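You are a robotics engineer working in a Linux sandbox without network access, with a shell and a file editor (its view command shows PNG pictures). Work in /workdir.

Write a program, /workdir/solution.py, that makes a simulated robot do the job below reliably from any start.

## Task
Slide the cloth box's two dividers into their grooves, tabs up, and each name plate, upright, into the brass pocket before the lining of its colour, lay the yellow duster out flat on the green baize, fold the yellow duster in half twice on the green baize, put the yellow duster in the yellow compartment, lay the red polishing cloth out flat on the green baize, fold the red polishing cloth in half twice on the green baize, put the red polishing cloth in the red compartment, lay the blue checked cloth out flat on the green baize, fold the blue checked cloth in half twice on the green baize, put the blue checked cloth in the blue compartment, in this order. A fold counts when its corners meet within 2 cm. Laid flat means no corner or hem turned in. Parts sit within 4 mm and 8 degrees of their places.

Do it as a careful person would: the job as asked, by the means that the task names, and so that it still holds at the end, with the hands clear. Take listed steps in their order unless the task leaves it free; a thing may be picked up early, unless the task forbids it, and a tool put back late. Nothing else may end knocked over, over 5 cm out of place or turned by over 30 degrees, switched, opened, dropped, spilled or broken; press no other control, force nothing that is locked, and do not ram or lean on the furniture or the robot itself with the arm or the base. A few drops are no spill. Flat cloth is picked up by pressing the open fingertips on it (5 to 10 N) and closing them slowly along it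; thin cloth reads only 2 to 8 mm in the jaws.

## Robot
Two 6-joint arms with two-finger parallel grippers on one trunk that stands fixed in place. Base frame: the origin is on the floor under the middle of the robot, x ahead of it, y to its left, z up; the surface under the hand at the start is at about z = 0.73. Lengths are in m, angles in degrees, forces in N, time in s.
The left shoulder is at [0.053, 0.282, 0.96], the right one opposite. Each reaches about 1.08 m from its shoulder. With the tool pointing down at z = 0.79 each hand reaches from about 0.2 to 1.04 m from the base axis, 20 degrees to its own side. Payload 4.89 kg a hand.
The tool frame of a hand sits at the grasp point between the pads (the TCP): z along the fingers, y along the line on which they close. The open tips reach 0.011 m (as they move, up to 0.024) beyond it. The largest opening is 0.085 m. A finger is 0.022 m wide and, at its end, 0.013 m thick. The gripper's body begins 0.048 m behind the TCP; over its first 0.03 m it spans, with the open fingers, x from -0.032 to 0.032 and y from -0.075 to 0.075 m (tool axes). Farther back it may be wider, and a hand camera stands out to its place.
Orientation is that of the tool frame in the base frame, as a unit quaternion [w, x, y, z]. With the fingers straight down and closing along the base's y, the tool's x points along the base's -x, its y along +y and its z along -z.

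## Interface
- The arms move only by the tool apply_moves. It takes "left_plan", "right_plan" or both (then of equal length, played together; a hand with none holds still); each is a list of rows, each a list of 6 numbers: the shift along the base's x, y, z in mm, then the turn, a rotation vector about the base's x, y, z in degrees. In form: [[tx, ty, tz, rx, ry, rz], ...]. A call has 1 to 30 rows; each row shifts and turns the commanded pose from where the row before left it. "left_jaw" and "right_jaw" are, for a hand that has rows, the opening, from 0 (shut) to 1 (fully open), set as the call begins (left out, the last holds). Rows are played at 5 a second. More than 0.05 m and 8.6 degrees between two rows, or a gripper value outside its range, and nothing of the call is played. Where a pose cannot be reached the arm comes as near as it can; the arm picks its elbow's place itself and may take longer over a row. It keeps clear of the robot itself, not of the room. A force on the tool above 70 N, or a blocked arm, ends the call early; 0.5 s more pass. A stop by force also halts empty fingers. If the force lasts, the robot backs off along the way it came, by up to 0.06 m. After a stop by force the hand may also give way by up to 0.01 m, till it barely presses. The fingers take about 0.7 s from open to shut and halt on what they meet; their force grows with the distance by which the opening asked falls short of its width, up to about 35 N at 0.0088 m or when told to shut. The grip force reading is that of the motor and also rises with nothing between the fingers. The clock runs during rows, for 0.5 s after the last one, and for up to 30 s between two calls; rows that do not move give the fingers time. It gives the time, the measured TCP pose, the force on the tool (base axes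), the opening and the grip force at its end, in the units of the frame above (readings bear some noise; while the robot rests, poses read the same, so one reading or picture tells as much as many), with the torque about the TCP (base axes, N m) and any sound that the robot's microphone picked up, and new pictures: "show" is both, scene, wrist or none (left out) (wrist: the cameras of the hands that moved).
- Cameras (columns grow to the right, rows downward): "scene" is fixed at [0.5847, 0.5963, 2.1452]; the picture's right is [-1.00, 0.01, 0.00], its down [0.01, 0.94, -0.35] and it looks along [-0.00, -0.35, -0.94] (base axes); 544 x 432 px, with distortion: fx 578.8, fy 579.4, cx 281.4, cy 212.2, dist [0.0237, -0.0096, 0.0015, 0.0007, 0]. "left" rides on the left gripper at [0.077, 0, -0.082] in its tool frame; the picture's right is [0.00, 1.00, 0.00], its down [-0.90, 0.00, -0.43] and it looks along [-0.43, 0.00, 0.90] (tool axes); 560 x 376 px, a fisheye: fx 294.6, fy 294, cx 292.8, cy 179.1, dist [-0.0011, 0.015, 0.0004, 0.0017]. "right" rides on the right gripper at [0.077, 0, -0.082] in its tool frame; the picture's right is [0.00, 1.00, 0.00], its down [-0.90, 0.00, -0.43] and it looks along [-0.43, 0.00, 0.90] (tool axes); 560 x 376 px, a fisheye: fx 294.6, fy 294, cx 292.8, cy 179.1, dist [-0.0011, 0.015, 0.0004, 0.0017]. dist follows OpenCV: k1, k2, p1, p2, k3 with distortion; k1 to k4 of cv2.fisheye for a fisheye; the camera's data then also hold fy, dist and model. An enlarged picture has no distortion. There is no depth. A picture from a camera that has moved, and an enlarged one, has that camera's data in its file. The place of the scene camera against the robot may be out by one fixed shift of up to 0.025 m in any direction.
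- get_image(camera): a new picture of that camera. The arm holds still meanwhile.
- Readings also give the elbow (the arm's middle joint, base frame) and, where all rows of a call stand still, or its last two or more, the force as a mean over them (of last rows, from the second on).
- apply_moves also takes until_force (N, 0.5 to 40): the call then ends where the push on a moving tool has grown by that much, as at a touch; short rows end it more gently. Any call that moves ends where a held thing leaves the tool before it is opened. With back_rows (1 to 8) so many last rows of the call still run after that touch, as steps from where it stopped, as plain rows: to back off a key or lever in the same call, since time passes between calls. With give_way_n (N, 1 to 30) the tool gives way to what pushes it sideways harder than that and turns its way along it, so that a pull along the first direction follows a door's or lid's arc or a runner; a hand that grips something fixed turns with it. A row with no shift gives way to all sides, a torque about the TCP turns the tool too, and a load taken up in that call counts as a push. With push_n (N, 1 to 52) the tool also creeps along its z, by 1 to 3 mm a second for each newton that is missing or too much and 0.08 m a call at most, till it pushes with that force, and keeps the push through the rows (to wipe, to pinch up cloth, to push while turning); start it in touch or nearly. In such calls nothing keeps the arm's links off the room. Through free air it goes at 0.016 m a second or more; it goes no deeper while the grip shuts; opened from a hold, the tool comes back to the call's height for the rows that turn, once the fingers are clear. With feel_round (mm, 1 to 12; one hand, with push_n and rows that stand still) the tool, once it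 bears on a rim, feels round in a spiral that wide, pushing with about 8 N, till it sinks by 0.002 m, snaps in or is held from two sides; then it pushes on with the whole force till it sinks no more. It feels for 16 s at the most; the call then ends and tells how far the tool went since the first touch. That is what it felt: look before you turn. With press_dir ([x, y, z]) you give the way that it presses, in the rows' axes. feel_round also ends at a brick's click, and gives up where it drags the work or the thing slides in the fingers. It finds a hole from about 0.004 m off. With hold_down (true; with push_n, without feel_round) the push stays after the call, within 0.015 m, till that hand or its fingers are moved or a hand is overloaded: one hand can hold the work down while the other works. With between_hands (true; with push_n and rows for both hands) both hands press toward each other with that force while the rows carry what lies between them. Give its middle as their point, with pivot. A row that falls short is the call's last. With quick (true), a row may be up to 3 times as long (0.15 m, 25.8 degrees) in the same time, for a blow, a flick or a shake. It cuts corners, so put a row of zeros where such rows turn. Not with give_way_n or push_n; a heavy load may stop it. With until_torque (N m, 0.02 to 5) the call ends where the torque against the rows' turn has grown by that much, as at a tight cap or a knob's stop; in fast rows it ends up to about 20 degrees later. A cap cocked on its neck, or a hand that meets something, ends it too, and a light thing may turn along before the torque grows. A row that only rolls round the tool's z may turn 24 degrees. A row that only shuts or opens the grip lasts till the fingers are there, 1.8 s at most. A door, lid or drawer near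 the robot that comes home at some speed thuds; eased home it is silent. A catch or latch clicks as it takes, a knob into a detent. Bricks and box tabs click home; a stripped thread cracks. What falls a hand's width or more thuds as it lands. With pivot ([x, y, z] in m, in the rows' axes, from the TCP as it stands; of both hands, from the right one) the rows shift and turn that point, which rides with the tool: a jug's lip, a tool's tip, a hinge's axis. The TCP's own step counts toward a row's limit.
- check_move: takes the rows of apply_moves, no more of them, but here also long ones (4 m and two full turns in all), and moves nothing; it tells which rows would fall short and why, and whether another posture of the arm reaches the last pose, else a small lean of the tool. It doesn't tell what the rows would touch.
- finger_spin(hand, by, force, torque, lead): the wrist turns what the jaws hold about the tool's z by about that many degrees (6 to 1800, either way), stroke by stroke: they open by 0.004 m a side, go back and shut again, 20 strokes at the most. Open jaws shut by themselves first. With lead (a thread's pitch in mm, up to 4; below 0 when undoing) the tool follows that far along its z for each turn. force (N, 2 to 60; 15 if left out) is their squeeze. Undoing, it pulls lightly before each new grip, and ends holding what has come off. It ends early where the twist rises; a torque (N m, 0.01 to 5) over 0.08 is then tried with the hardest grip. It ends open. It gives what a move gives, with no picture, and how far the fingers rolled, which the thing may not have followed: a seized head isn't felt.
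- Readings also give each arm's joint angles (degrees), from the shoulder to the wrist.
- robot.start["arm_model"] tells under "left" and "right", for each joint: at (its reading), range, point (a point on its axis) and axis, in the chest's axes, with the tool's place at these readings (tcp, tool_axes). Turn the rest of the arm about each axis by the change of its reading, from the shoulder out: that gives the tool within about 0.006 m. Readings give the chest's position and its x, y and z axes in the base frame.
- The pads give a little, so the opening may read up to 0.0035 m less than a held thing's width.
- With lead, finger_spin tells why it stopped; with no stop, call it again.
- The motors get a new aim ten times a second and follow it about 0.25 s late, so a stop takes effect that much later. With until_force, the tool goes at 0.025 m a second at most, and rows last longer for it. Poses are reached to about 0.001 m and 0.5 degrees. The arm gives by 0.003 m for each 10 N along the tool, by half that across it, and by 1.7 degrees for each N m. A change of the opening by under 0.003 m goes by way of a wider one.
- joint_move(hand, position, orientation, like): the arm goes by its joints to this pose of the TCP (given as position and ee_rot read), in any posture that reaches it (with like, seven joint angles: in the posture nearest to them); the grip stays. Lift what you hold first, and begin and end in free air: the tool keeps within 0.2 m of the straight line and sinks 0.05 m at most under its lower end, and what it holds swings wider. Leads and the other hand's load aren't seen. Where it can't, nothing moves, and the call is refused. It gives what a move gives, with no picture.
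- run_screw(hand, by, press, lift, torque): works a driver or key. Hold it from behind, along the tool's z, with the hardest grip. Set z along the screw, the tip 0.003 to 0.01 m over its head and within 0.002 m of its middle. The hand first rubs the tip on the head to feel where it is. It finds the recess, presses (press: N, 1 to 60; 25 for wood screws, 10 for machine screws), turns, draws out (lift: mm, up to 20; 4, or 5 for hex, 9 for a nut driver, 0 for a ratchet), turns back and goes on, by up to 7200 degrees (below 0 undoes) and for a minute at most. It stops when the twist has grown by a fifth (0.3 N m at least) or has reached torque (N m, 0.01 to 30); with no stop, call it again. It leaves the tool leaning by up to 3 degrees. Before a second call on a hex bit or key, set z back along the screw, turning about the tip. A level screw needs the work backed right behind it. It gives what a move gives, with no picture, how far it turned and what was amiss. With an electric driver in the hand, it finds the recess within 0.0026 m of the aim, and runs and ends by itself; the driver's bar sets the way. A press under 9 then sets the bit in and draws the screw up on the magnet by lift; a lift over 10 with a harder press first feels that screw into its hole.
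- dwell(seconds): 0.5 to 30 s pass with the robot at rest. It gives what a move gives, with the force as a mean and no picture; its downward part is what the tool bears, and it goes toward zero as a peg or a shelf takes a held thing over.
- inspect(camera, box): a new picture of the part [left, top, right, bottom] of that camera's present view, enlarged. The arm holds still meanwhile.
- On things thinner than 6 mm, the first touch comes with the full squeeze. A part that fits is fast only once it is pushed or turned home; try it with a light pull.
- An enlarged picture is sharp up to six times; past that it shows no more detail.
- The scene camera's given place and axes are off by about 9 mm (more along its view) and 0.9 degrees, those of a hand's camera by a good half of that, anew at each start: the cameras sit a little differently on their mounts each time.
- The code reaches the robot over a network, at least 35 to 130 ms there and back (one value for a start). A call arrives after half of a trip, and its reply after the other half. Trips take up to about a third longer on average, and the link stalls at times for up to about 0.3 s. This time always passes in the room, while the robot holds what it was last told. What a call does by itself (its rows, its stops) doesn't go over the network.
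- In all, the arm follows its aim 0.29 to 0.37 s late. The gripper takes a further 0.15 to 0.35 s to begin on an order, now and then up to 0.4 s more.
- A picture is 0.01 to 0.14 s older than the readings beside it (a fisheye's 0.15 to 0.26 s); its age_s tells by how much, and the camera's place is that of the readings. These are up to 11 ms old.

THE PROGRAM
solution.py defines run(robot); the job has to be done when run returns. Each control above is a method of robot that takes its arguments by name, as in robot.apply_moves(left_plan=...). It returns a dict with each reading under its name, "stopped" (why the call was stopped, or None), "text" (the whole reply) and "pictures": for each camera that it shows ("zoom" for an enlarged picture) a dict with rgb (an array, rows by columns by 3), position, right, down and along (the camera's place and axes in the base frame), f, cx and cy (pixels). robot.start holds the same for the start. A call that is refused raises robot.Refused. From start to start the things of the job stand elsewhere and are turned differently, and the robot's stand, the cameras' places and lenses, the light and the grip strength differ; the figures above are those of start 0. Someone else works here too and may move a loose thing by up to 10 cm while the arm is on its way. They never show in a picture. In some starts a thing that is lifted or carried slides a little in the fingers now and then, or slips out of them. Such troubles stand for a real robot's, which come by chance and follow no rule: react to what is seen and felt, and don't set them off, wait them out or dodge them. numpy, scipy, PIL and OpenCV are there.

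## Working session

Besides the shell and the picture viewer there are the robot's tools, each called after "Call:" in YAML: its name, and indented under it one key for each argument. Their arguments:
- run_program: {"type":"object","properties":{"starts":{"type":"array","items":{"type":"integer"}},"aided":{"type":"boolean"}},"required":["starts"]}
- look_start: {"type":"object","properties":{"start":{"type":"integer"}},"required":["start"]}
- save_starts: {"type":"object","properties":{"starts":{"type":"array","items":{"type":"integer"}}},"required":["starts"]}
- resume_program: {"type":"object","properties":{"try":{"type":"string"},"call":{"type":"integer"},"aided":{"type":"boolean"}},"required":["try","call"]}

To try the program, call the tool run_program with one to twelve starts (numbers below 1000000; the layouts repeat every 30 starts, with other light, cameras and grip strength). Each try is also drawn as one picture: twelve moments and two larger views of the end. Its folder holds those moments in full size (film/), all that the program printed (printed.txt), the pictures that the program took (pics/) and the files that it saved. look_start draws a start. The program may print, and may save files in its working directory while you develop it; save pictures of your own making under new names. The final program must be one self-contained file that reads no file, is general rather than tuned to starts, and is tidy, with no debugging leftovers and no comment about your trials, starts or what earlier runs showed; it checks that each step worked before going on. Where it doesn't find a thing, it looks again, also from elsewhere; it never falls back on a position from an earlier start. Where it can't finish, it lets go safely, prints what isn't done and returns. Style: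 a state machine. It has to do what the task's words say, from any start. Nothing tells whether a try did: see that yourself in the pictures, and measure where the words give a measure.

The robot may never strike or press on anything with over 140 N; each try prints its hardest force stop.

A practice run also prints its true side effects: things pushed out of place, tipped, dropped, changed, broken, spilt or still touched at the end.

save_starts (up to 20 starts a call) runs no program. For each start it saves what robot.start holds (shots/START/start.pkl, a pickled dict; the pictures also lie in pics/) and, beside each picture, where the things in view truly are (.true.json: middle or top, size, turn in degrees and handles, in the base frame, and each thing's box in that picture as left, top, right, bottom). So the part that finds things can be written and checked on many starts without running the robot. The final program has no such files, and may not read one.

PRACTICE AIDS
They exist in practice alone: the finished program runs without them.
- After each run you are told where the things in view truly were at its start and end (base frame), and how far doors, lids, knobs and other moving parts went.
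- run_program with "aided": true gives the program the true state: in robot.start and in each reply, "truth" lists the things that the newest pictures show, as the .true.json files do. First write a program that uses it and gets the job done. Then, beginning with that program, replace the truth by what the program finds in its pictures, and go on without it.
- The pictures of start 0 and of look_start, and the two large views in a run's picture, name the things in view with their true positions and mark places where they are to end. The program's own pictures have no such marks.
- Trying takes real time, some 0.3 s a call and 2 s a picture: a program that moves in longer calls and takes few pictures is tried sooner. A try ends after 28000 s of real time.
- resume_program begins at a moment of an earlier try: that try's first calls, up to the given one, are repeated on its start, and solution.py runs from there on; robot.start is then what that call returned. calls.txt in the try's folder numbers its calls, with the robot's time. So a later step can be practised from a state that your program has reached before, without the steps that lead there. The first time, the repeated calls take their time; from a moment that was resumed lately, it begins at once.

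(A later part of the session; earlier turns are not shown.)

View /workdir/v/a.png

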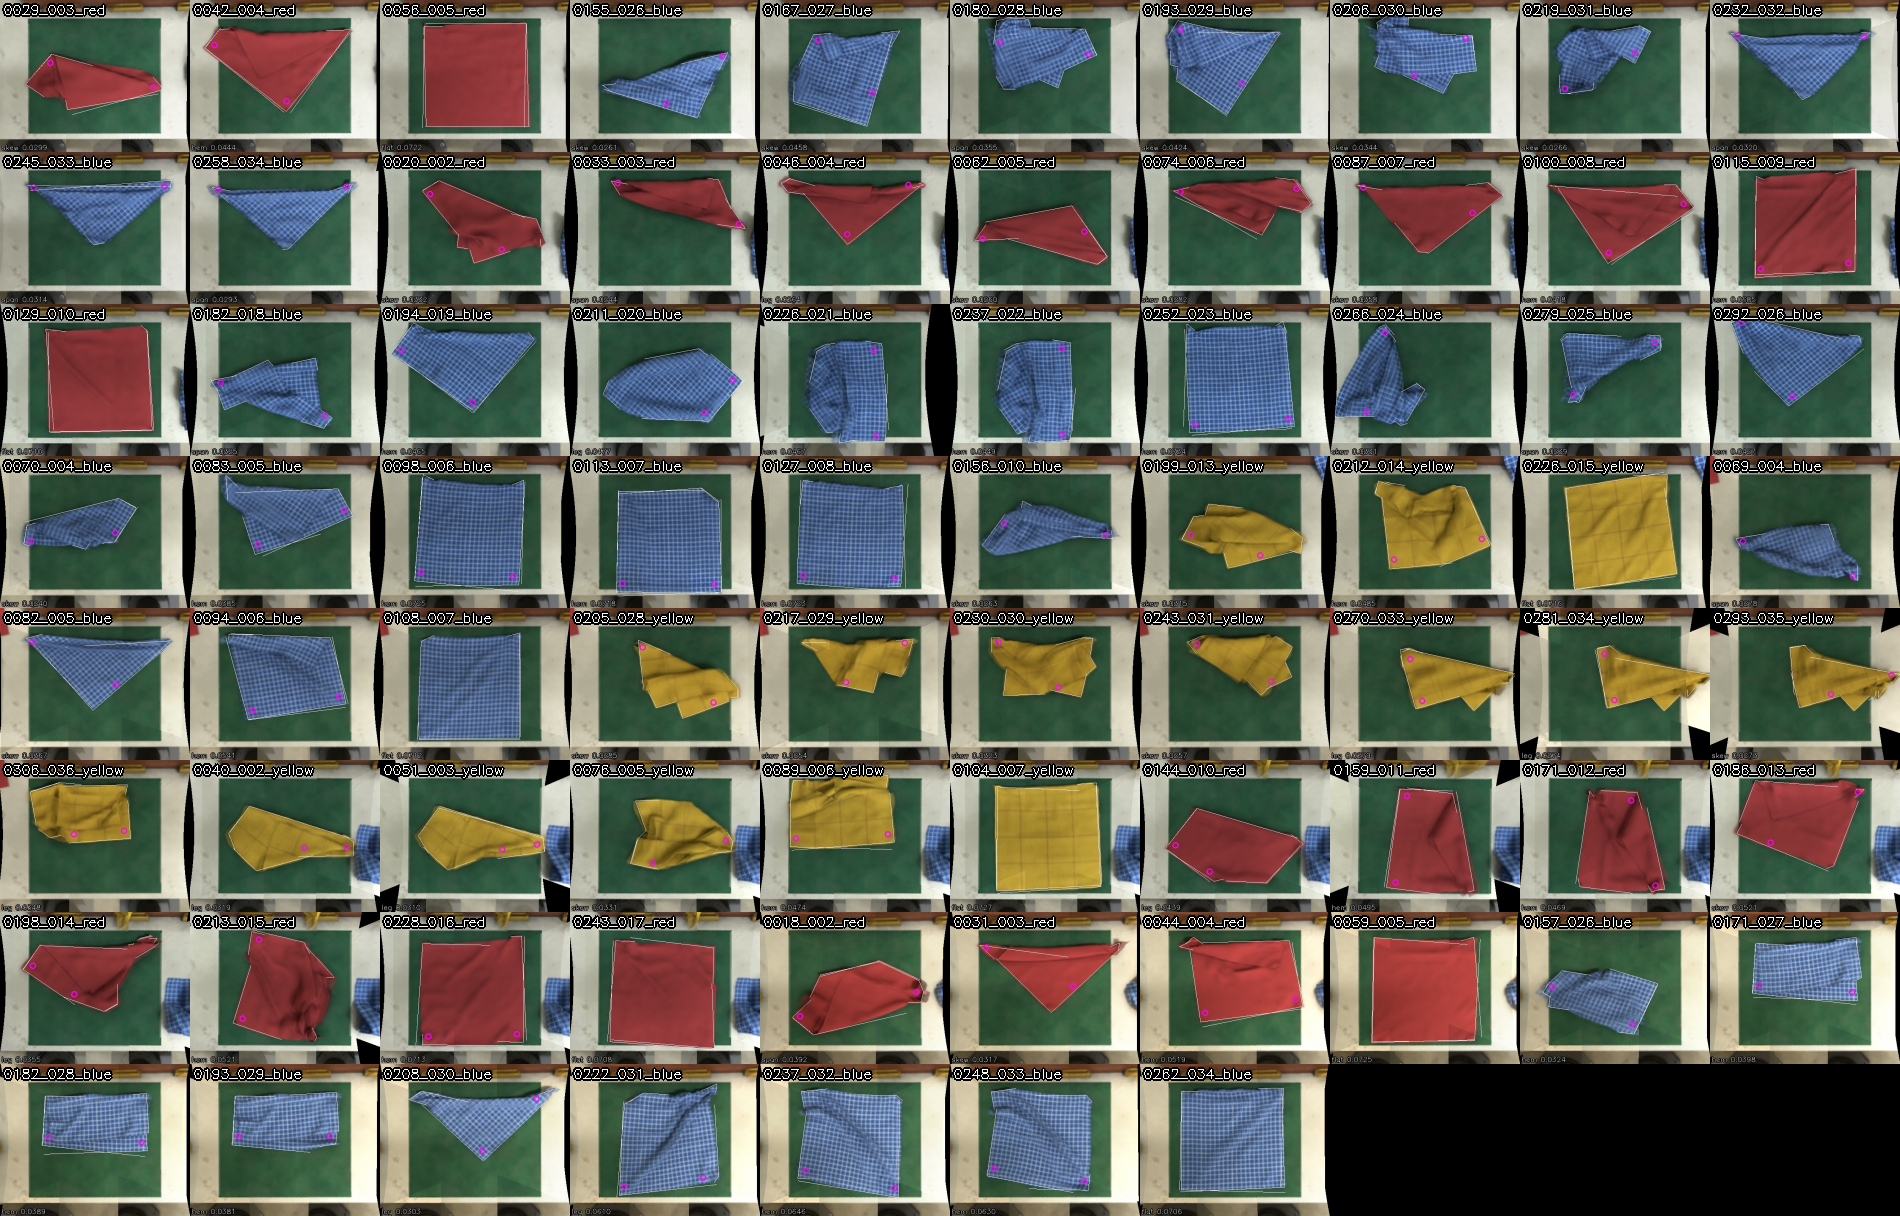

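```bash
cd /workdir; ls; wc -l src/*.py exp/*.py dev/*.py; cat build.py; cat src/a_geometry.py
```

```text
build.py
dev
exp
mo.py
mont.py
pics
runs
sh.sh
shots
solution.py
src
start0
tab.py
v
   334 src/a_geometry.py
   260 src/b_robot.py
   140 src/c_table.py
    88 src/e_outline.py
   135 src/f_pair.py
   218 src/g_cloth.py
    82 exp/cl.py
   163 exp/common.py
     5 exp/e1.py
    46 exp/e10.py
    15 exp/e11.py
    16 exp/e2.py
    20 exp/e3.py
    17 exp/e4.py
    13 exp/e5.py
    13 exp/e6.py
    22 exp/e7.py
    35 exp/e8.py
    73 exp/e9.py
    51 dev/dbg.py
     8 dev/fake.py
    20 dev/lay.py
  1186 dev/lib.py
    15 dev/t_arm.py
    11 dev/t_arm2.py
    26 dev/t_cal.py
    30 dev/t_cal2.py
    25 dev/t_col.py
    20 dev/t_fold.py
    22 dev/t_m2.py
    10 dev/t_m3.py
    27 dev/t_meas.py
    16 dev/t_o.py
     6 dev/vw.py
    13 dev/vz.py
    67 dev/xl.py
  3248 total
#!/usr/bin/env python3
"""build.py [experiment.py ...] : development build;  build.py final : the clean file"""
import sys,glob,re
args=sys.argv[1:]
parts=[open(f).read().rstrip('\n')+'\n' for f in sorted(glob.glob('/workdir/src/*.py'))]
src='\n\n'.join(parts)
hook="import sys; sys.path.insert(0, '/workdir/dev'); from dbg import *; from dbg import _S\n"
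open('/workdir/dev/lib.py','w').write(hook+src)
if args==['final']:
    src=''.join(l for l in src.splitlines(True) if not l.rstrip().endswith('#DBG'))
    assert 'dbg' not in src.lower()
else:
    src=hook+src+''.join('\n\n'+open(a).read() for a in (['/workdir/exp/common.py']+args if args else []))
open('/workdir/solution.py','w').write(src)
compile(src,'solution.py','exec')
from collections import namedtuple
from itertools import combinations, product, takewhile

import cv2
import numpy as np
from scipy.optimize import least_squares
from scipy.spatial.transform import Rotation

HANDS = ("left", "right")
OTHER = {"left": "right", "right": "left"}
SIDE = {"left": 1.0, "right": -1.0}
UP = np.array([0.0, 0.0, 1.0])
GAMMA = 2.2


class Trouble(Exception):
    """A step did not work and cannot go on as planned."""


# ---------------------------------------------------------------- geometry

def unit(v):
    v = np.asarray(v, float)
    return v / max(np.linalg.norm(v), 1e-12)


def at(xy, z):
    return np.array([xy[0], xy[1], z], float)


def heading(v):
    return float(np.degrees(np.arctan2(v[1], v[0])))


def toward(degrees):
    return np.array([np.cos(np.radians(degrees)), np.sin(np.radians(degrees))])


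def wrap(degrees, period=360.0):
    return (degrees + period / 2) % period - period / 2


def across(v):
    return np.array([-v[1], v[0]])


def turn(vector_degrees):
    return Rotation.from_rotvec(np.asarray(vector_degrees, float), degrees=True).as_matrix()


def turn_between(a, b):
    """The rotation vector, in degrees about the base axes, that takes a to b."""
    return Rotation.from_matrix(b @ a.T).as_rotvec(degrees=True)


def pointing(yaw=0.0, lean=0.0, azimuth=0.0):
    """Tool axes: fingers down, turned by yaw, then leaned so that they point toward azimuth."""
    axis = -across(toward(azimuth))
    return turn(at(axis, 0) * lean) @ turn(UP * yaw) @ np.diag([-1.0, 1.0, -1.0])


class Pose:
    """A rigid placement: axes as the columns of r, origin p."""

    def __init__(self, p, r=None):
        self.p = np.array(p, float)
        self.r = np.eye(3) if r is None else np.array(r, float)

    @staticmethod
    def flat(x, y, z, yaw):
        return Pose([x, y, z], turn(UP * yaw))

    def __call__(self, points):
        return np.asarray(points, float) @ self.r.T + self.p

    def __mul__(self, other):
        return Pose(self(other.p), self.r @ other.r)

    def inverse(self):
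        return Pose(-self.r.T @ self.p, self.r.T)

    def shifted(self, by):
        return Pose(self.p + np.asarray(by, float), self.r)

    def nudged(self, six):
        """Shifted (mm) and turned (degrees) along and about its own axes."""
        return self * Pose(np.asarray(six[:3]) / 1000, turn(six[3:]))

    @property
    def yaw(self):
        return heading(self.r[:, 0])


def rectangle(half_x, half_y, z=0.0, middle=(0.0, 0.0)):
    """Corners, counter-clockwise."""
    return np.array([[middle[0] + a * half_x, middle[1] + b * half_y, z]
                     for a, b in ((1, 1), (-1, 1), (-1, -1), (1, -1))])


def sides(corners):
    return [(corners[k], corners[(k + 1) % len(corners)]) for k in range(len(corners))]


# ---------------------------------------------------------------- pictures

def sample(image, pixels):
    """Bilinear samples of an image at an array of (column, row) positions."""
    shape = pixels.shape[:-1]
    flat = np.ascontiguousarray(pixels, np.float32).reshape(-1, 2)
    count = len(flat)
    flat = np.vstack([flat, np.zeros((-count % 1024, 2), np.float32)]).reshape(-1, 1024, 2)
    out = cv2.remap(image, flat, None, cv2.INTER_LINEAR, borderMode=cv2.BORDER_CONSTANT)
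    return out.reshape((-1,) + image.shape[2:])[:count].reshape(shape + image.shape[2:])


class View:
    """A picture with its camera.

    mount is the correction of the camera's given place; grip is the pose and the opening
    of the hand that carries it.
    """

    def __init__(self, camera, picture, mount=np.zeros(6), grip=None):
        self.camera, self.grip = camera, grip
        self.rgb = picture["rgb"].astype(np.float32)
        self.size = np.array(self.rgb.shape[1::-1])
        axes = np.column_stack([picture["right"], picture["down"], picture["along"]])
        self.given = Pose(picture["position"], Rotation.from_matrix(axes).as_matrix())
        self.focal = np.array([picture["f"], picture.get("fy", picture["f"])])
        self.centre = np.array([picture["cx"], picture["cy"]]) - 0.5
        self.model = picture.get("model")
        self.dist = picture.get("dist")
        self.pose = self.given.nudged(mount)

    def project(self, points, pose=None):
        c = (pose or self.pose).inverse()(points)
        if self.model == "fisheye":
            r = np.maximum(np.hypot(c[..., 0], c[..., 1]), 1e-9)
            angle = np.arctan2(r, c[..., 2])
            xy = c[..., :2] * (self._bent(np.minimum(angle, 1.5)) / r)[..., None]
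        else:
            xy = c[..., :2] / np.maximum(c[..., 2:], 1e-3)
            if self.model:
                xy = self._distorted(np.clip(xy, -1.5, 1.5))
        return xy * self.focal + self.centre

    def _bent(self, angle):
        return angle * (1 + sum(k * angle ** (2 * n + 2) for n, k in enumerate(self.dist)))

    def _distorted(self, xy):
        k1, k2, p1, p2, k3 = self.dist
        x, y = xy[..., 0], xy[..., 1]
        s = x * x + y * y
        g = 1 + s * (k1 + s * (k2 + s * k3))
        return np.stack([x * g + 2 * p1 * x * y + p2 * (s + 2 * x * x),
                         y * g + p1 * (s + 2 * y * y) + 2 * p2 * x * y], -1)

    def rays(self, pixels):
        seen = (np.asarray(pixels, float) - self.centre) / self.focal
        if self.model == "fisheye":
            r = np.maximum(np.linalg.norm(seen, axis=-1, keepdims=True), 1e-9)
            angle = r.copy()
            for _ in range(6):
                angle -= (self._bent(angle) - r) * angle / self._bent(angle)
            d = np.concatenate([seen / r * np.sin(angle), np.cos(angle)], -1)
        else:
            xy = seen.copy()
            for _ in range(6 if self.model else 0):
                xy -= self._distorted(xy) - seen
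            d = np.concatenate([xy, np.ones_like(xy[..., :1])], -1)
            d /= np.linalg.norm(d, axis=-1, keepdims=True)
        return d @ self.pose.r.T

    def on_level(self, pixels, z):
        """Where the pixels' rays meet the level plane at z."""
        d = self.rays(pixels)
        return self.pose.p + d * ((z - self.pose.p[2]) / np.minimum(d[..., 2:], -1e-6))

    def shows(self, pixels, margin=1.0):
        return np.all((pixels >= margin) & (pixels <= self.size - 1 - margin), axis=-1)

    def sees(self, points):
        """Which points are in the picture and not behind the hand's own fingers."""
        shown = self.shows(self.project(points), 2)
        if self.grip is None:
            return shown
        pose, opening = self.grip
        eye = pose.inverse()(self.pose.p)
        way = pose.inverse()(points) - eye
        front, back = (eye + way * (x - eye[0]) / np.minimum(way[..., :1], -1e-6) for x in (0.02, -0.014))
        between_pads = np.abs(back[..., 1]) < opening / 2 - 0.005
        beside = np.abs(front[..., 1]) > opening / 2 + np.where(front[..., 2] > -0.008, 0.02, 0.036)
        return shown & ((between_pads | beside) & (front[..., 2] > -0.03) | (front[..., 2] > tip_reach(opening) - 0.002))

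    def colours(self, points):
        """The colours seen at points of the room; black where they are out of the picture."""
        pixels = self.project(points)
        return sample(self.rgb, pixels) * self.shows(pixels)[..., None]


class Plan:
    """A grid of square cells on a level plane; rows run along x and columns along y."""

    def __init__(self, low, high, z, cell):
        self.low, self.cell = np.array(low, float), cell
        self.shape = tuple(np.round((np.array(high) - self.low) / cell).astype(int))
        rows, columns = np.indices(self.shape)
        self.points = np.dstack([self.low[0] + rows * cell, self.low[1] + columns * cell,
                                 np.full(self.shape, float(z))])

    def place(self, pixels):
        return self.low + np.asarray(pixels, float)[..., ::-1] * self.cell

    def pixel(self, points):
        return ((np.asarray(points, float)[..., :2] - self.low) / self.cell)[..., ::-1]

    def region(self, polygon):
        mask = np.zeros(self.shape, np.uint8)
        cv2.fillPoly(mask, [np.round(self.pixel(polygon) * 16).astype(np.int32)], 1, shift=4)
        return mask > 0


def hue_saturation_value(rgb):
    hsv = cv2.cvtColor(np.ascontiguousarray(rgb, np.float32).reshape(-1, 1, 3) / 255, cv2.COLOR_RGB2HSV)
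    return [hsv[..., k].reshape(rgb.shape[:-1]) for k in range(3)]


# Middle of the hue, its spread, and the least saturation.
HUES = {"green": (138, 38, 0.26), "yellow": (45, 13, 0.60), "red": (358, 11, 0.52),
        "blue": (218, 24, 0.20), "oak": (32, 10, 0.36)}


def coloured(rgb, colour):
    """Which of the samples have the named colour; "pale" is the table top or a label."""
    hue, saturation, value = hue_saturation_value(rgb)
    if colour == "pale":
        return (saturation < 0.36) & (value > 0.27)
    middle, spread, least = HUES[colour]
    return (np.abs(wrap(hue - middle)) < spread) & (saturation > least) & (value > 0.08)


def biggest_patch(mask):
    count, labels, stats, _ = cv2.connectedComponentsWithStats(mask.astype(np.uint8))
    if count < 2:
        return np.zeros(mask.shape, bool)
    return labels == 1 + np.argmax(stats[1:, cv2.CC_STAT_AREA])


def morph(mask, how, size):
    disc = cv2.getStructuringElement(cv2.MORPH_ELLIPSE, (size, size))
    return cv2.morphologyEx(mask.astype(np.uint8), how, disc) > 0


def trace_edge(view, a, b, reach, test, spacing=4.0):
    """Find the edge that is expected from a to b, at most reach pixels to either side.

    test(colours on the left, colours on the right) tells where a step is of the right
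    kind, left and right as seen in the picture when going from a to b. Gives the shares
    along the edge at which it was found, the pixels, and the picture's normals there.
    """
    coarse = view.project(a + np.linspace(0, 1, 9)[:, None] * (b - a))
    count = int(np.clip(np.linalg.norm(np.diff(coarse, axis=0), axis=1).sum() / spacing, 3, 80))
    share = (np.arange(count) + 0.5) / count
    points = a + share[:, None] * (b - a)
    pixels = view.project(points)
    along = view.project(points + 1e-3 * (b - a)) - pixels
    along /= np.maximum(np.linalg.norm(along, axis=1, keepdims=True), 1e-9)
    normal = np.column_stack([-along[:, 1], along[:, 0]])
    offsets = np.arange(-np.ceil(reach) - 3.5, np.ceil(reach) + 3.6, 0.5)
    lines = pixels[:, None] + offsets[:, None] * normal[:, None]
    profile = sum(sample(view.rgb, lines + k * along[:, None]) for k in (-1.0, 0.0, 1.0)) / 3
    inner = np.arange(7, len(offsets) - 7)
    before, after = profile[:, inner - 6], profile[:, inner + 6]
    step = np.linalg.norm(profile[:, inner + 2] - profile[:, inner - 2], axis=-1)
    visible = view.shows(lines[:, inner - 7], 2) & view.shows(lines[:, inner + 7], 2)
    best = np.argmax(step * (test(before, after) & visible), axis=1)
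    k = np.arange(count)
    good = (test(before, after) & visible)[k, best] & (step[k, best] > 10)
    left, right = before[k, best] ** GAMMA, after[k, best] ** GAMMA
    window = profile[k[:, None], inner[best][:, None] + np.arange(-5, 6)] ** GAMMA
    blend = np.einsum("nkc,nc->nk", window - left[:, None], right - left)
    blend /= np.maximum(np.sum((right - left) ** 2, axis=1), 1.0)[:, None]
    where = offsets[inner[best]] + 0.5 * (5.5 - np.clip(blend, 0, 1).sum(axis=1))
    return share[good], (pixels + where[:, None] * normal)[good], normal[good]


def fit_edges(views, edges, start, sigma, reaches, cameras=None):
    """Fit a model's numbers so that its edges lie on those in the pictures.

    edges(numbers) lists (a, b, test); sigma is how far each number may stray from start;
    reaches are the search widths of the passes, in metres; cameras(numbers, view), if
    given, is the pose of a view's camera. Gives the numbers and, for each edge, the
    number of pixels that agree with them.
    """
    start, sigma = np.array(start, float), np.array(sigma, float)
    numbers = start.copy()
    support = np.zeros(len(edges(numbers)))
    for reach in reaches:
        found = []
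        for view in views:
            if cameras:
                view.pose = cameras(numbers, view)
            parts = []
            for index, (a, b, test) in enumerate(edges(numbers)):
                width = reach * view.focal[0] / np.linalg.norm((a + b) / 2 - view.pose.p)
                share, pixels, normal = trace_edge(view, a, b, max(width, 1.5), test)
                parts.append(np.column_stack([np.full(len(share), index), share, pixels, normal]))
            found.append(np.vstack(parts))

        def misses(scaled):
            trial = start + scaled * sigma
            ends = np.array([edge[:2] for edge in edges(trial)])
            out = []
            for view, rows in zip(views, found):
                a, b = ends[rows[:, 0].astype(int)].transpose(1, 0, 2)
                seen = view.project(a + rows[:, 1:2] * (b - a), cameras(trial, view) if cameras else None)
                out.append(np.sum((seen - rows[:, 2:4]) * rows[:, 4:6], axis=1))
            return np.concatenate(out + [0.4 * scaled])

        scaled = least_squares(misses, (numbers - start) / sigma, loss="soft_l1", f_scale=0.4, max_nfev=25).x
        scaled = least_squares(misses, scaled, loss="cauchy", f_scale=0.6, max_nfev=15).x
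        numbers = start + scaled * sigma
        indices = np.vstack(found)[:, 0].astype(int)
        support = np.bincount(indices, np.abs(misses(scaled)[:len(indices)]) < 1.0, len(support))
        fit_edges.last = (found, misses(scaled)[:len(indices)])  #DBG
    if cameras:
        for view in views:
            view.pose = cameras(numbers, view)
    return numbers, support


def between(left, right):
    """An edge test for two named colours."""
    return lambda a, b: coloured(a, left) & coloured(b, right)
```

```bash
cd /workdir; cat src/b_robot.py src/c_table.py
```

```text
# ---------------------------------------------------------------- the arms

WIDEST = 0.085
CAMERA = np.array([0.077, 0.0, -0.082])
HAND_BALLS = np.array([[0, 0.03, 0.005, 0.02], [0, -0.03, 0.005, 0.02], [0, 0.04, -0.04, 0.027],
                       [0, -0.04, -0.04, 0.027], [0, 0.03, -0.075, 0.036], [0, -0.03, -0.075, 0.036],
                       [0.082, 0, -0.092, 0.028], [-0.045, 0, -0.11, 0.024], [0, 0, -0.115, 0.045],
                       [0, 0, -0.16, 0.046], [0, 0, -0.2, 0.05], [0, 0, -0.26, 0.05]])


def tip_reach(opening):
    """How far the fingertips stand beyond the TCP at this opening."""
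    return np.sqrt(0.057 ** 2 - (opening / 2 - 0.005) ** 2) - 0.0325


def hand_points(opening):
    """Points on the outside of the fingers, the gripper's body and the camera, in the tool's frame."""
    tip, half = tip_reach(opening), opening / 2
    profile = np.array([[half, tip], [half + 0.013, tip], [half + 0.015, tip - 0.033],
                        [half + 0.036, tip - 0.052], [0.066 + 0.1 * opening, -0.075]])
    line = np.vstack([np.linspace(a, b, n, endpoint=False) for a, b, n in zip(profile, profile[1:], (2, 4, 3, 6))])
    fingers = [(x * (1 + 12 * (tip - z)), side * y, z) for x in (-0.011, 0, 0.011) for side in (-1, 1) for y, z in line]
    palm = product((-0.036, 0, 0.036), (-0.024, -0.008, 0.008, 0.024), (-0.049,))
    camera = product((0.055, 0.07, 0.085, 0.104), (-0.024, -0.008, 0.008, 0.024), (-0.07,))
    return np.array([*fingers, *palm, *camera])


def tips_at(point, r, opening):
    """The pose that has the middle of the fingertips over point, and their lowest edge at its height."""
    lowest = 0.011 * abs(r[2, 0]) + (opening / 2 + 0.013) * abs(r[2, 1])
    return Pose(np.asarray(point) - tip_reach(opening) * r[:, 2] + lowest * UP, r)


def swing_and_twist(r):
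    """Split tool axes into a lean (rotation vector, degrees) and a yaw before it."""
    axis = np.cross(-UP, r[:, 2])
    lean = unit(axis) * np.degrees(np.arctan2(np.linalg.norm(axis), -r[2, 2]))
    return lean, heading(-(turn(-lean) @ r)[:, 0])


class Arm:
    """What one arm can reach, worked out from the robot's own model of it."""

    def __init__(self, model, chest):
        points = np.array(model["point"]) + chest
        pitch = np.array(model["axis"][1])
        tcp = np.array(model["tcp"]) + chest

        def in_plane(v):
            return np.linalg.norm(v - pitch * (v @ pitch))

        self.base = points[0]
        self.offset = (points[5] - points[0]) @ pitch
        self.upper, self.fore = in_plane(points[3] - points[1]), in_plane(points[4] - points[3])
        self.crank = in_plane(points[6] - points[5] - np.array(model["axis"][6])
                              * ((points[6] - points[5]) @ model["axis"][6]))
        self.hand_length = abs((tcp - points[5]) @ model["axis"][6])

    def wrist(self, pose):
        return pose.p - self.hand_length * pose.r[:, 2]

    def heading(self, pose):
        out = (self.wrist(pose) - self.base)[:2]
        return heading(out) - np.degrees(np.arcsin(np.clip(self.offset / np.linalg.norm(out), -1, 1)))

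    def links(self, pose):
        """The axis of the arm's bending joints, that of the wrist's middle one, and the forearm's end."""
        pitch = at(across(toward(self.heading(pose))), 0)
        crank = unit(np.cross(pose.r[:, 2], pitch))
        return pitch, crank, self.wrist(pose) - self.crank * crank - self.offset * pitch

    def slack(self, pose):
        """Room left before a joint's end, in metres; below zero the pose is out of reach."""
        pitch, crank, end = self.links(pose)
        length = np.linalg.norm(end - self.base)
        roll = np.degrees(np.arccos(np.clip(-pose.r[:, 0] @ crank, -1, 1)))
        return min(self.upper + self.fore - 0.012 - length, length - 0.17, (168 - roll) / 500,
                   (0.9 - abs(pose.r[:, 2] @ pitch)) / 4)

    def balls(self, pose):
        """Balls (x, y, z, radius) that fill the hand and the forearm."""
        pitch, crank, end = self.links(pose)
        length = np.linalg.norm(end - self.base)
        along = (end - self.base) / length
        run = (length ** 2 + self.upper ** 2 - self.fore ** 2) / (2 * length)
        elbow = self.base + run * along + np.sqrt(max(self.upper ** 2 - run ** 2, 0)) * np.cross(along, pitch)
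        joints = [self.wrist(pose), end + self.offset * pitch, end, elbow]
        chain = np.vstack([np.linspace(a, b, n) for a, b, n in zip(joints, joints[1:], (4, 5, 11))])
        return np.vstack([np.column_stack([pose(HAND_BALLS[:, :3]), HAND_BALLS[:, 3]]),
                          np.column_stack([chain, np.full(len(chain), 0.055)])])

    def yaw(self, pose):
        """The tool's yaw, counted so that equal steps of it do not cross the wrist's stop."""
        ahead = self.heading(pose)
        return ahead + wrap(swing_and_twist(pose.r)[1] - ahead)

    def between(self, a, b, share):
        lean = (1 - share) * swing_and_twist(a.r)[0] + share * swing_and_twist(b.r)[0]
        yaw = (1 - share) * self.yaw(a) + share * self.yaw(b)
        return Pose(a.p + share * (b.p - a.p), turn(lean) @ pointing(yaw))


class Body:
    """The robot: moves by poses, and takes pictures with corrected cameras."""

    def __init__(self, robot):
        self.robot = robot
        self.readings = robot.start
        chest = np.array(robot.start["chest position"])
        self.arms = {hand: Arm(robot.start["arm_model"][hand], chest) for hand in HANDS}
        self.mounts = {camera: np.zeros(6) for camera in HANDS + ("scene",)}
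        self.obstacles = {}

    def pose(self, hand):
        w, x, y, z = self.readings[hand + "_ee_rot"]
        return Pose(self.readings[hand + "_position"], Rotation.from_quat([x, y, z, w]).as_matrix())

    def opening(self, hand):
        return self.readings[hand + "_opening"]

    def force(self, hand):
        return np.array(self.readings.get(hand + "_mean force", self.readings[hand + "_contact_force"]))

    def reaches(self, hand, pose):
        return self.arms[hand].slack(pose) > 0

    def clearance(self, poses):
        """The gap between the two arms at these poses."""
        a, b = (self.arms[hand].balls(poses[hand]) for hand in HANDS)
        return np.min(np.linalg.norm(a[:, None, :3] - b[:, :3], axis=2) - a[:, None, 3] - b[:, 3])

    def room(self, pose, opening, without=()):
        """The gap between a hand at this pose and the nearest obstacle; these are lists of (pose, half size)."""
        points, gap = pose(hand_points(opening)), np.inf
        for name, blocks in self.obstacles.items():
            for place, half in blocks if name not in without else ():
                out = np.abs((points - place.p) @ place.r) - half
                gap = min(gap, np.min(np.linalg.norm(np.maximum(out, 0), axis=1) + np.minimum(out.max(axis=1), 0)))
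        return gap

    def outward(self, hand, point):
        return heading(np.asarray(point)[:2] - self.arms[hand].base[:2])

    def play(self, rows, jaws=None, **options):
        """Play rows for one hand or both; tells whether they ran to their end."""
        count = max(len(r) for r in rows.values())
        rows = {hand: list(r) + [np.zeros(6)] * (count - len(r)) for hand, r in rows.items()}
        orders = {hand + "_jaw": float(np.clip(width / WIDEST, 0, 1)) for hand, width in (jaws or {}).items()}
        for first in range(0, count, 30):
            plans = {hand + "_plan": [[float(v) for v in row] for row in r[first:first + 30]]
                     for hand, r in rows.items()}
            self.readings = self.robot.apply_moves(**plans, **orders, **options)
            orders = {}
            dbg_call(self, plans, jaws, options)  #DBG
            if self.readings["stopped"]:
                return False
        return True

    def rows_along(self, paths, step, degrees):
        """Rows that lead each hand through its poses, the hands keeping step with each other."""
        rows = {hand: [] for hand in paths}
        last = {hand: self.pose(hand) for hand in paths}
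        for goals in zip(*paths.values()):
            goals = dict(zip(paths, goals))
            count = 1
            for hand, goal in goals.items():
                marks = [self.arms[hand].between(last[hand], goal, s) for s in np.linspace(0, 1, 9)]
                angle = 8 * max(np.linalg.norm(turn_between(a.r, b.r)) for a, b in zip(marks, marks[1:]))
                count = max(count, np.linalg.norm(goal.p - last[hand].p) / step, angle / degrees)
            count = int(np.ceil(count))
            for hand, goal in goals.items():
                marks = [self.arms[hand].between(last[hand], goal, s) for s in np.linspace(0, 1, count + 1)]
                rows[hand] += [np.r_[(b.p - a.p) * 1000, turn_between(a.r, b.r)] for a, b in zip(marks, marks[1:])]
            last = goals
        return rows

    def follow(self, paths, step=0.045, degrees=8.0, jaws=None, rest=0, **options):
        """Lead hands through lists of poses; tells whether no stop came in between."""
        rows = self.rows_along(paths, step, degrees)
        for hand in rows:
            rows[hand] += [np.zeros(6)] * rest
        return self.play(rows, jaws, **options)

    def travel(self, paths, **how):
        """Follow paths through free air, and make sure that the hands arrive."""
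        done = self.follow(paths, **how)
        for hand, path in paths.items():
            here = self.pose(hand)
            miss = np.linalg.norm(here.p - path[-1].p), np.linalg.norm(turn_between(here.r, path[-1].r))
            if not done or miss[0] > 0.015 or miss[1] > 5:
                raise Trouble(f"the {hand} hand did not get where it was sent")

    def hurry(self, paths, **how):
        """Travel briskly, for empty hands well above the table."""
        self.travel(paths, step=0.08, degrees=17.0, quick=True, **how)

    def settle(self, goals):
        """Take out what is left between the hands and their goals."""
        for _ in range(2):
            if all(np.linalg.norm(self.pose(hand).p - goal.p) < 0.0005 and
                   np.linalg.norm(turn_between(self.pose(hand).r, goal.r)) < 0.25 for hand, goal in goals.items()):
                break
            self.follow({hand: [goal] for hand, goal in goals.items()})

    def shift(self, shifts, step=0.045, jaws=None, **options):
        """Shift hands from their commanded places."""
        count = max(1, int(np.ceil(max(np.linalg.norm(s) for s in shifts.values()) / step)))
        return self.play({hand: [np.r_[np.asarray(s) * 1000 / count, 0, 0, 0]] * count
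                          for hand, s in shifts.items()}, jaws, **options)

    def stay(self, hands, rows=1, jaw=None, **options):
        jaws = None if jaw is None else {hand: jaw for hand in hands}
        return self.play({hand: [np.zeros(6)] * rows for hand in hands}, jaws, **options)

    def pinch(self, drifts, opening):
        """Press the open fingertips down on cloth, and close them along it while each hand drifts by so much."""
        hands = list(drifts)
        for _ in range(6):
            if all(self.force(hand)[2] > 3 for hand in hands):
                break
            self.stay(hands, 2, push_n=7)
        steps = 3 if any(np.any(drift) for drift in drifts.values()) else 1
        for left in reversed(range(steps)):
            rows = {hand: [np.r_[drift * 1000 / steps, 0, 0, 0, 0], np.zeros(6)] for hand, drift in drifts.items()}
            self.play(rows, {hand: opening * left / steps for hand in hands}, push_n=7)

    def holds_cloth(self, hand):
        return self.opening(hand) > 0.0006

    def look(self, camera, box=None):
        if box is None:
            reply = self.robot.get_image(camera=camera)
            _S["truth"] = reply.get("truth")  #DBG
            picture = reply["pictures"][camera]
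        else:
            picture = self.robot.inspect(camera=camera, box=[int(v) for v in box])["pictures"]["zoom"]
        grip = (self.pose(camera), self.opening(camera)) if camera in HANDS else None
        dbg_view(camera, picture, self.mounts[camera], grip)  #DBG
        return View(camera, picture, self.mounts[camera], grip)

    def viewpoint(self, hand, target, distance, yaw=0.0, off_axis=15.0, lean=0.0, azimuth=None):
        """A pose from which the hand's camera sees target, off_axis degrees from the fingers' way."""
        sight = turn([0, -off_axis, 0]) @ UP
        away = self.outward(hand, target)
        for more in range(0, 61, 3):
            r = pointing(yaw, lean, yaw if azimuth is None else azimuth)
            r = turn(at(-across(toward(away)), 0) * more) @ r
            pose = Pose(np.asarray(target) - r @ (distance * sight + CAMERA), r)
            if self.reaches(hand, pose):
                return pose
        raise Trouble(f"the {hand} hand cannot get a view of that place")

    def stance(self, hand, point, yaw=0.0, lean=0.0, azimuth=0.0):
        """A pose with the TCP at point, leaned away from the shoulder no more than it takes."""
        away = at(-across(toward(self.outward(hand, point))), 0)
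        for more in range(0, 76, 3):
            pose = Pose(point, turn(away * more) @ pointing(yaw, lean, azimuth))
            if self.reaches(hand, pose):
                return pose
        raise Trouble(f"the {hand} hand cannot reach that place")
# ---------------------------------------------------------------- the table

BAIZE_HALF = (0.1525, 0.175)
TABLE_HALF_WIDTH = 0.52
TABLE_DEPTH = 0.54
NOMINAL_LEVEL = 0.73


def green_middle(views):
    """The middle of the baize as these views show it, or None."""
    plan = Plan((0.1, -1.0), (1.2, 1.0), NOMINAL_LEVEL, 0.004)
    green = sum(coloured(view.colours(plan.points), "green") for view in views) > 0
    rows, columns = np.nonzero(biggest_patch(morph(green, cv2.MORPH_OPEN, 5)))
    if len(rows) * plan.cell ** 2 < 0.04:
        return None
    low = plan.place([np.percentile(columns, 0.5), np.percentile(rows, 0.5)])
    high = plan.place([np.percentile(columns, 99.5), np.percentile(rows, 99.5)])
    if np.any(np.abs(high - low - 2 * np.array(BAIZE_HALF)) > 0.06):
        return None
    return (low + high) / 2


def calibrate(views, middle, level, level_sigma):
    """Fit the baize's place and the hand cameras' mounts to the baize's edges."""
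    def edges(n):
        return [(a, b, between("green", "pale")) for a, b in sides(Pose.flat(*n[:4])(rectangle(*BAIZE_HALF)))]

    def cameras(n, view):
        return view.given.nudged(n[4:10] if view.camera == "left" else n[10:16])

    n, support = fit_edges(views, edges, [*middle[:2], level, 0] + [0] * 12,
                           [0.03, 0.03, level_sigma, 3] + [4, 4, 4, 0.5, 0.5, 0.5] * 2,
                           [0.03, 0.01, 0.003, 0.001], cameras)
    dbg("calibration", n, support)  #DBG
    if np.sort(support)[1] < 60:
        raise Trouble("too little of the baize's edge was seen")
    return Pose.flat(*n[:4]), {"left": n[4:10], "right": n[10:16]}


class Table:
    """Where the baize and the table are, and the places where idle hands wait."""

    def __init__(self, body):
        self.body = body
        self.middle = self.level = self.near = None

    def at(self, x, y, height=0.0):
        """A point given from the middle of the baize."""
        return np.array([self.middle[0] + x, self.middle[1] + y, self.level + height])

    def waiting_pose(self, hand):
        spot = self.at(-0.04, 0.36 * SIDE[hand], 0.25)
        spot[:2] = self.body.arms[hand].base[:2] + unit(spot[:2] - self.body.arms[hand].base[:2]) * np.clip(
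            np.linalg.norm(spot[:2] - self.body.arms[hand].base[:2]), 0.4, 0.75)
        return self.body.stance(hand, spot)

    def send(self, goals, jaws=None, rest=0):
        """Bring empty hands to these poses over the top of things; None sends a hand to wait."""
        body = self.body
        goals = {hand: goal or self.waiting_pose(hand) for hand, goal in goals.items()}
        paths = {}
        for hand, goal in goals.items():
            here = body.pose(hand)
            paths[hand] = [self.raised(hand, here), self.raised(hand, goal), goal]
        keep = [k for k in range(2) if any(
            np.linalg.norm(path[k].p - (path[2] if k else body.pose(hand)).p) > 0.005 for hand, path in paths.items())]
        body.hurry({hand: [path[k] for k in keep + [2]] for hand, path in paths.items()}, jaws=jaws, rest=rest)

    def raised(self, hand, pose):
        return Pose(at(pose.p, max(pose.p[2], self.level + 0.125)), pose.r)

    def find_baize(self):
        body = self.body
        views = [View(camera, picture) for camera, picture in body.robot.start["pictures"].items()]
        middle = green_middle(views)
        for sideways in (0.12, 0.12, -0.2):
            if middle is not None:
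                break
            body.shift({hand: [0, sideways * SIDE[hand], 0] for hand in HANDS})
            views += [body.look(camera) for camera in HANDS + ("scene",)]
            middle = green_middle(views[-3:])
            middle = green_middle(views) if middle is None else middle
        if middle is None:
            raise Trouble("the green baize was not found")
        self.middle, self.level = middle, NOMINAL_LEVEL

    def survey(self):
        """Find the baize, calibrate both hand cameras on it, and feel the table's height."""
        body = self.body
        self.find_baize()
        views = []
        for hand in HANDS:
            goals = {OTHER[hand]: None}
            for yaw, distance, lean in ((70, 0.30, 0), (0, 0.27, 14), (-70, 0.30, 0), (0, 0.37, 0)):
                goals[hand] = body.viewpoint(hand, self.at(0, 0), distance, yaw * SIDE[hand], 17, lean)
                if len(goals) == 2:
                    self.send({OTHER[hand]: None})
                self.send({hand: goals[hand]}, rest=2)
                views.append(body.look(hand))
                goals = {}
        baize, _ = calibrate(views, self.middle, self.level, 0.02)
        self.middle, self.level = baize.p[:2], baize.p[2]
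        hand = "right" if body.reaches("right", Pose(self.at(0, -0.1, 0.1), pointing())) else "left"
        self.level = self.feel_level(hand)
        baize, mounts = calibrate(views, self.middle, self.level, 1e-6)
        self.middle = baize.p[:2]
        body.mounts.update(mounts)
        self.near = self.find_near_edge(views)
        dbg("table", self.middle, self.level, self.near)  #DBG
        return views

    def feel_level(self, hand):
        body = self.body
        spot = Pose(self.at(0, 0.1 * SIDE[hand], 0.125), pointing())
        self.send({OTHER[hand]: None, hand: spot}, jaws={hand: 0.02})
        body.travel({hand: [Pose(at(spot.p, self.level + tip_reach(0.02) + 0.012), spot.r)]}, step=0.03)
        if body.shift({hand: -0.024 * UP}, step=0.003, until_force=3):
            raise Trouble("the table was not felt where it was seen")
        body.stay([hand], 3)
        level = body.pose(hand).p[2] - tip_reach(0.02)
        dbg("touch", level, body.force(hand))  #DBG
        body.shift({hand: 0.1 * UP}, jaws={hand: WIDEST})
        return level

    def find_near_edge(self, views):
        def edges(n):
            return [(at((n[0], self.middle[1] + 0.17), self.level), at((n[0], self.middle[1] - 0.17), self.level),
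                     lambda a, b: coloured(a, "pale") & (a.sum(-1) > 1.1 * b.sum(-1)))]

        guess = self.middle[0] - BAIZE_HALF[0] - 0.017
        n, _ = fit_edges(views, edges, [guess], [0.01], [0.008, 0.002])
        return n[0]

    def free(self, plan, views):
        """The cells of a plan that no obstacle stands on."""
        mask = np.ones(plan.shape, bool)
        for blocks in self.body.obstacles.values():
            for place, half in blocks:
                mask &= ~plan.region(place(rectangle(*half[:2] + 0.002)))
        return mask
```

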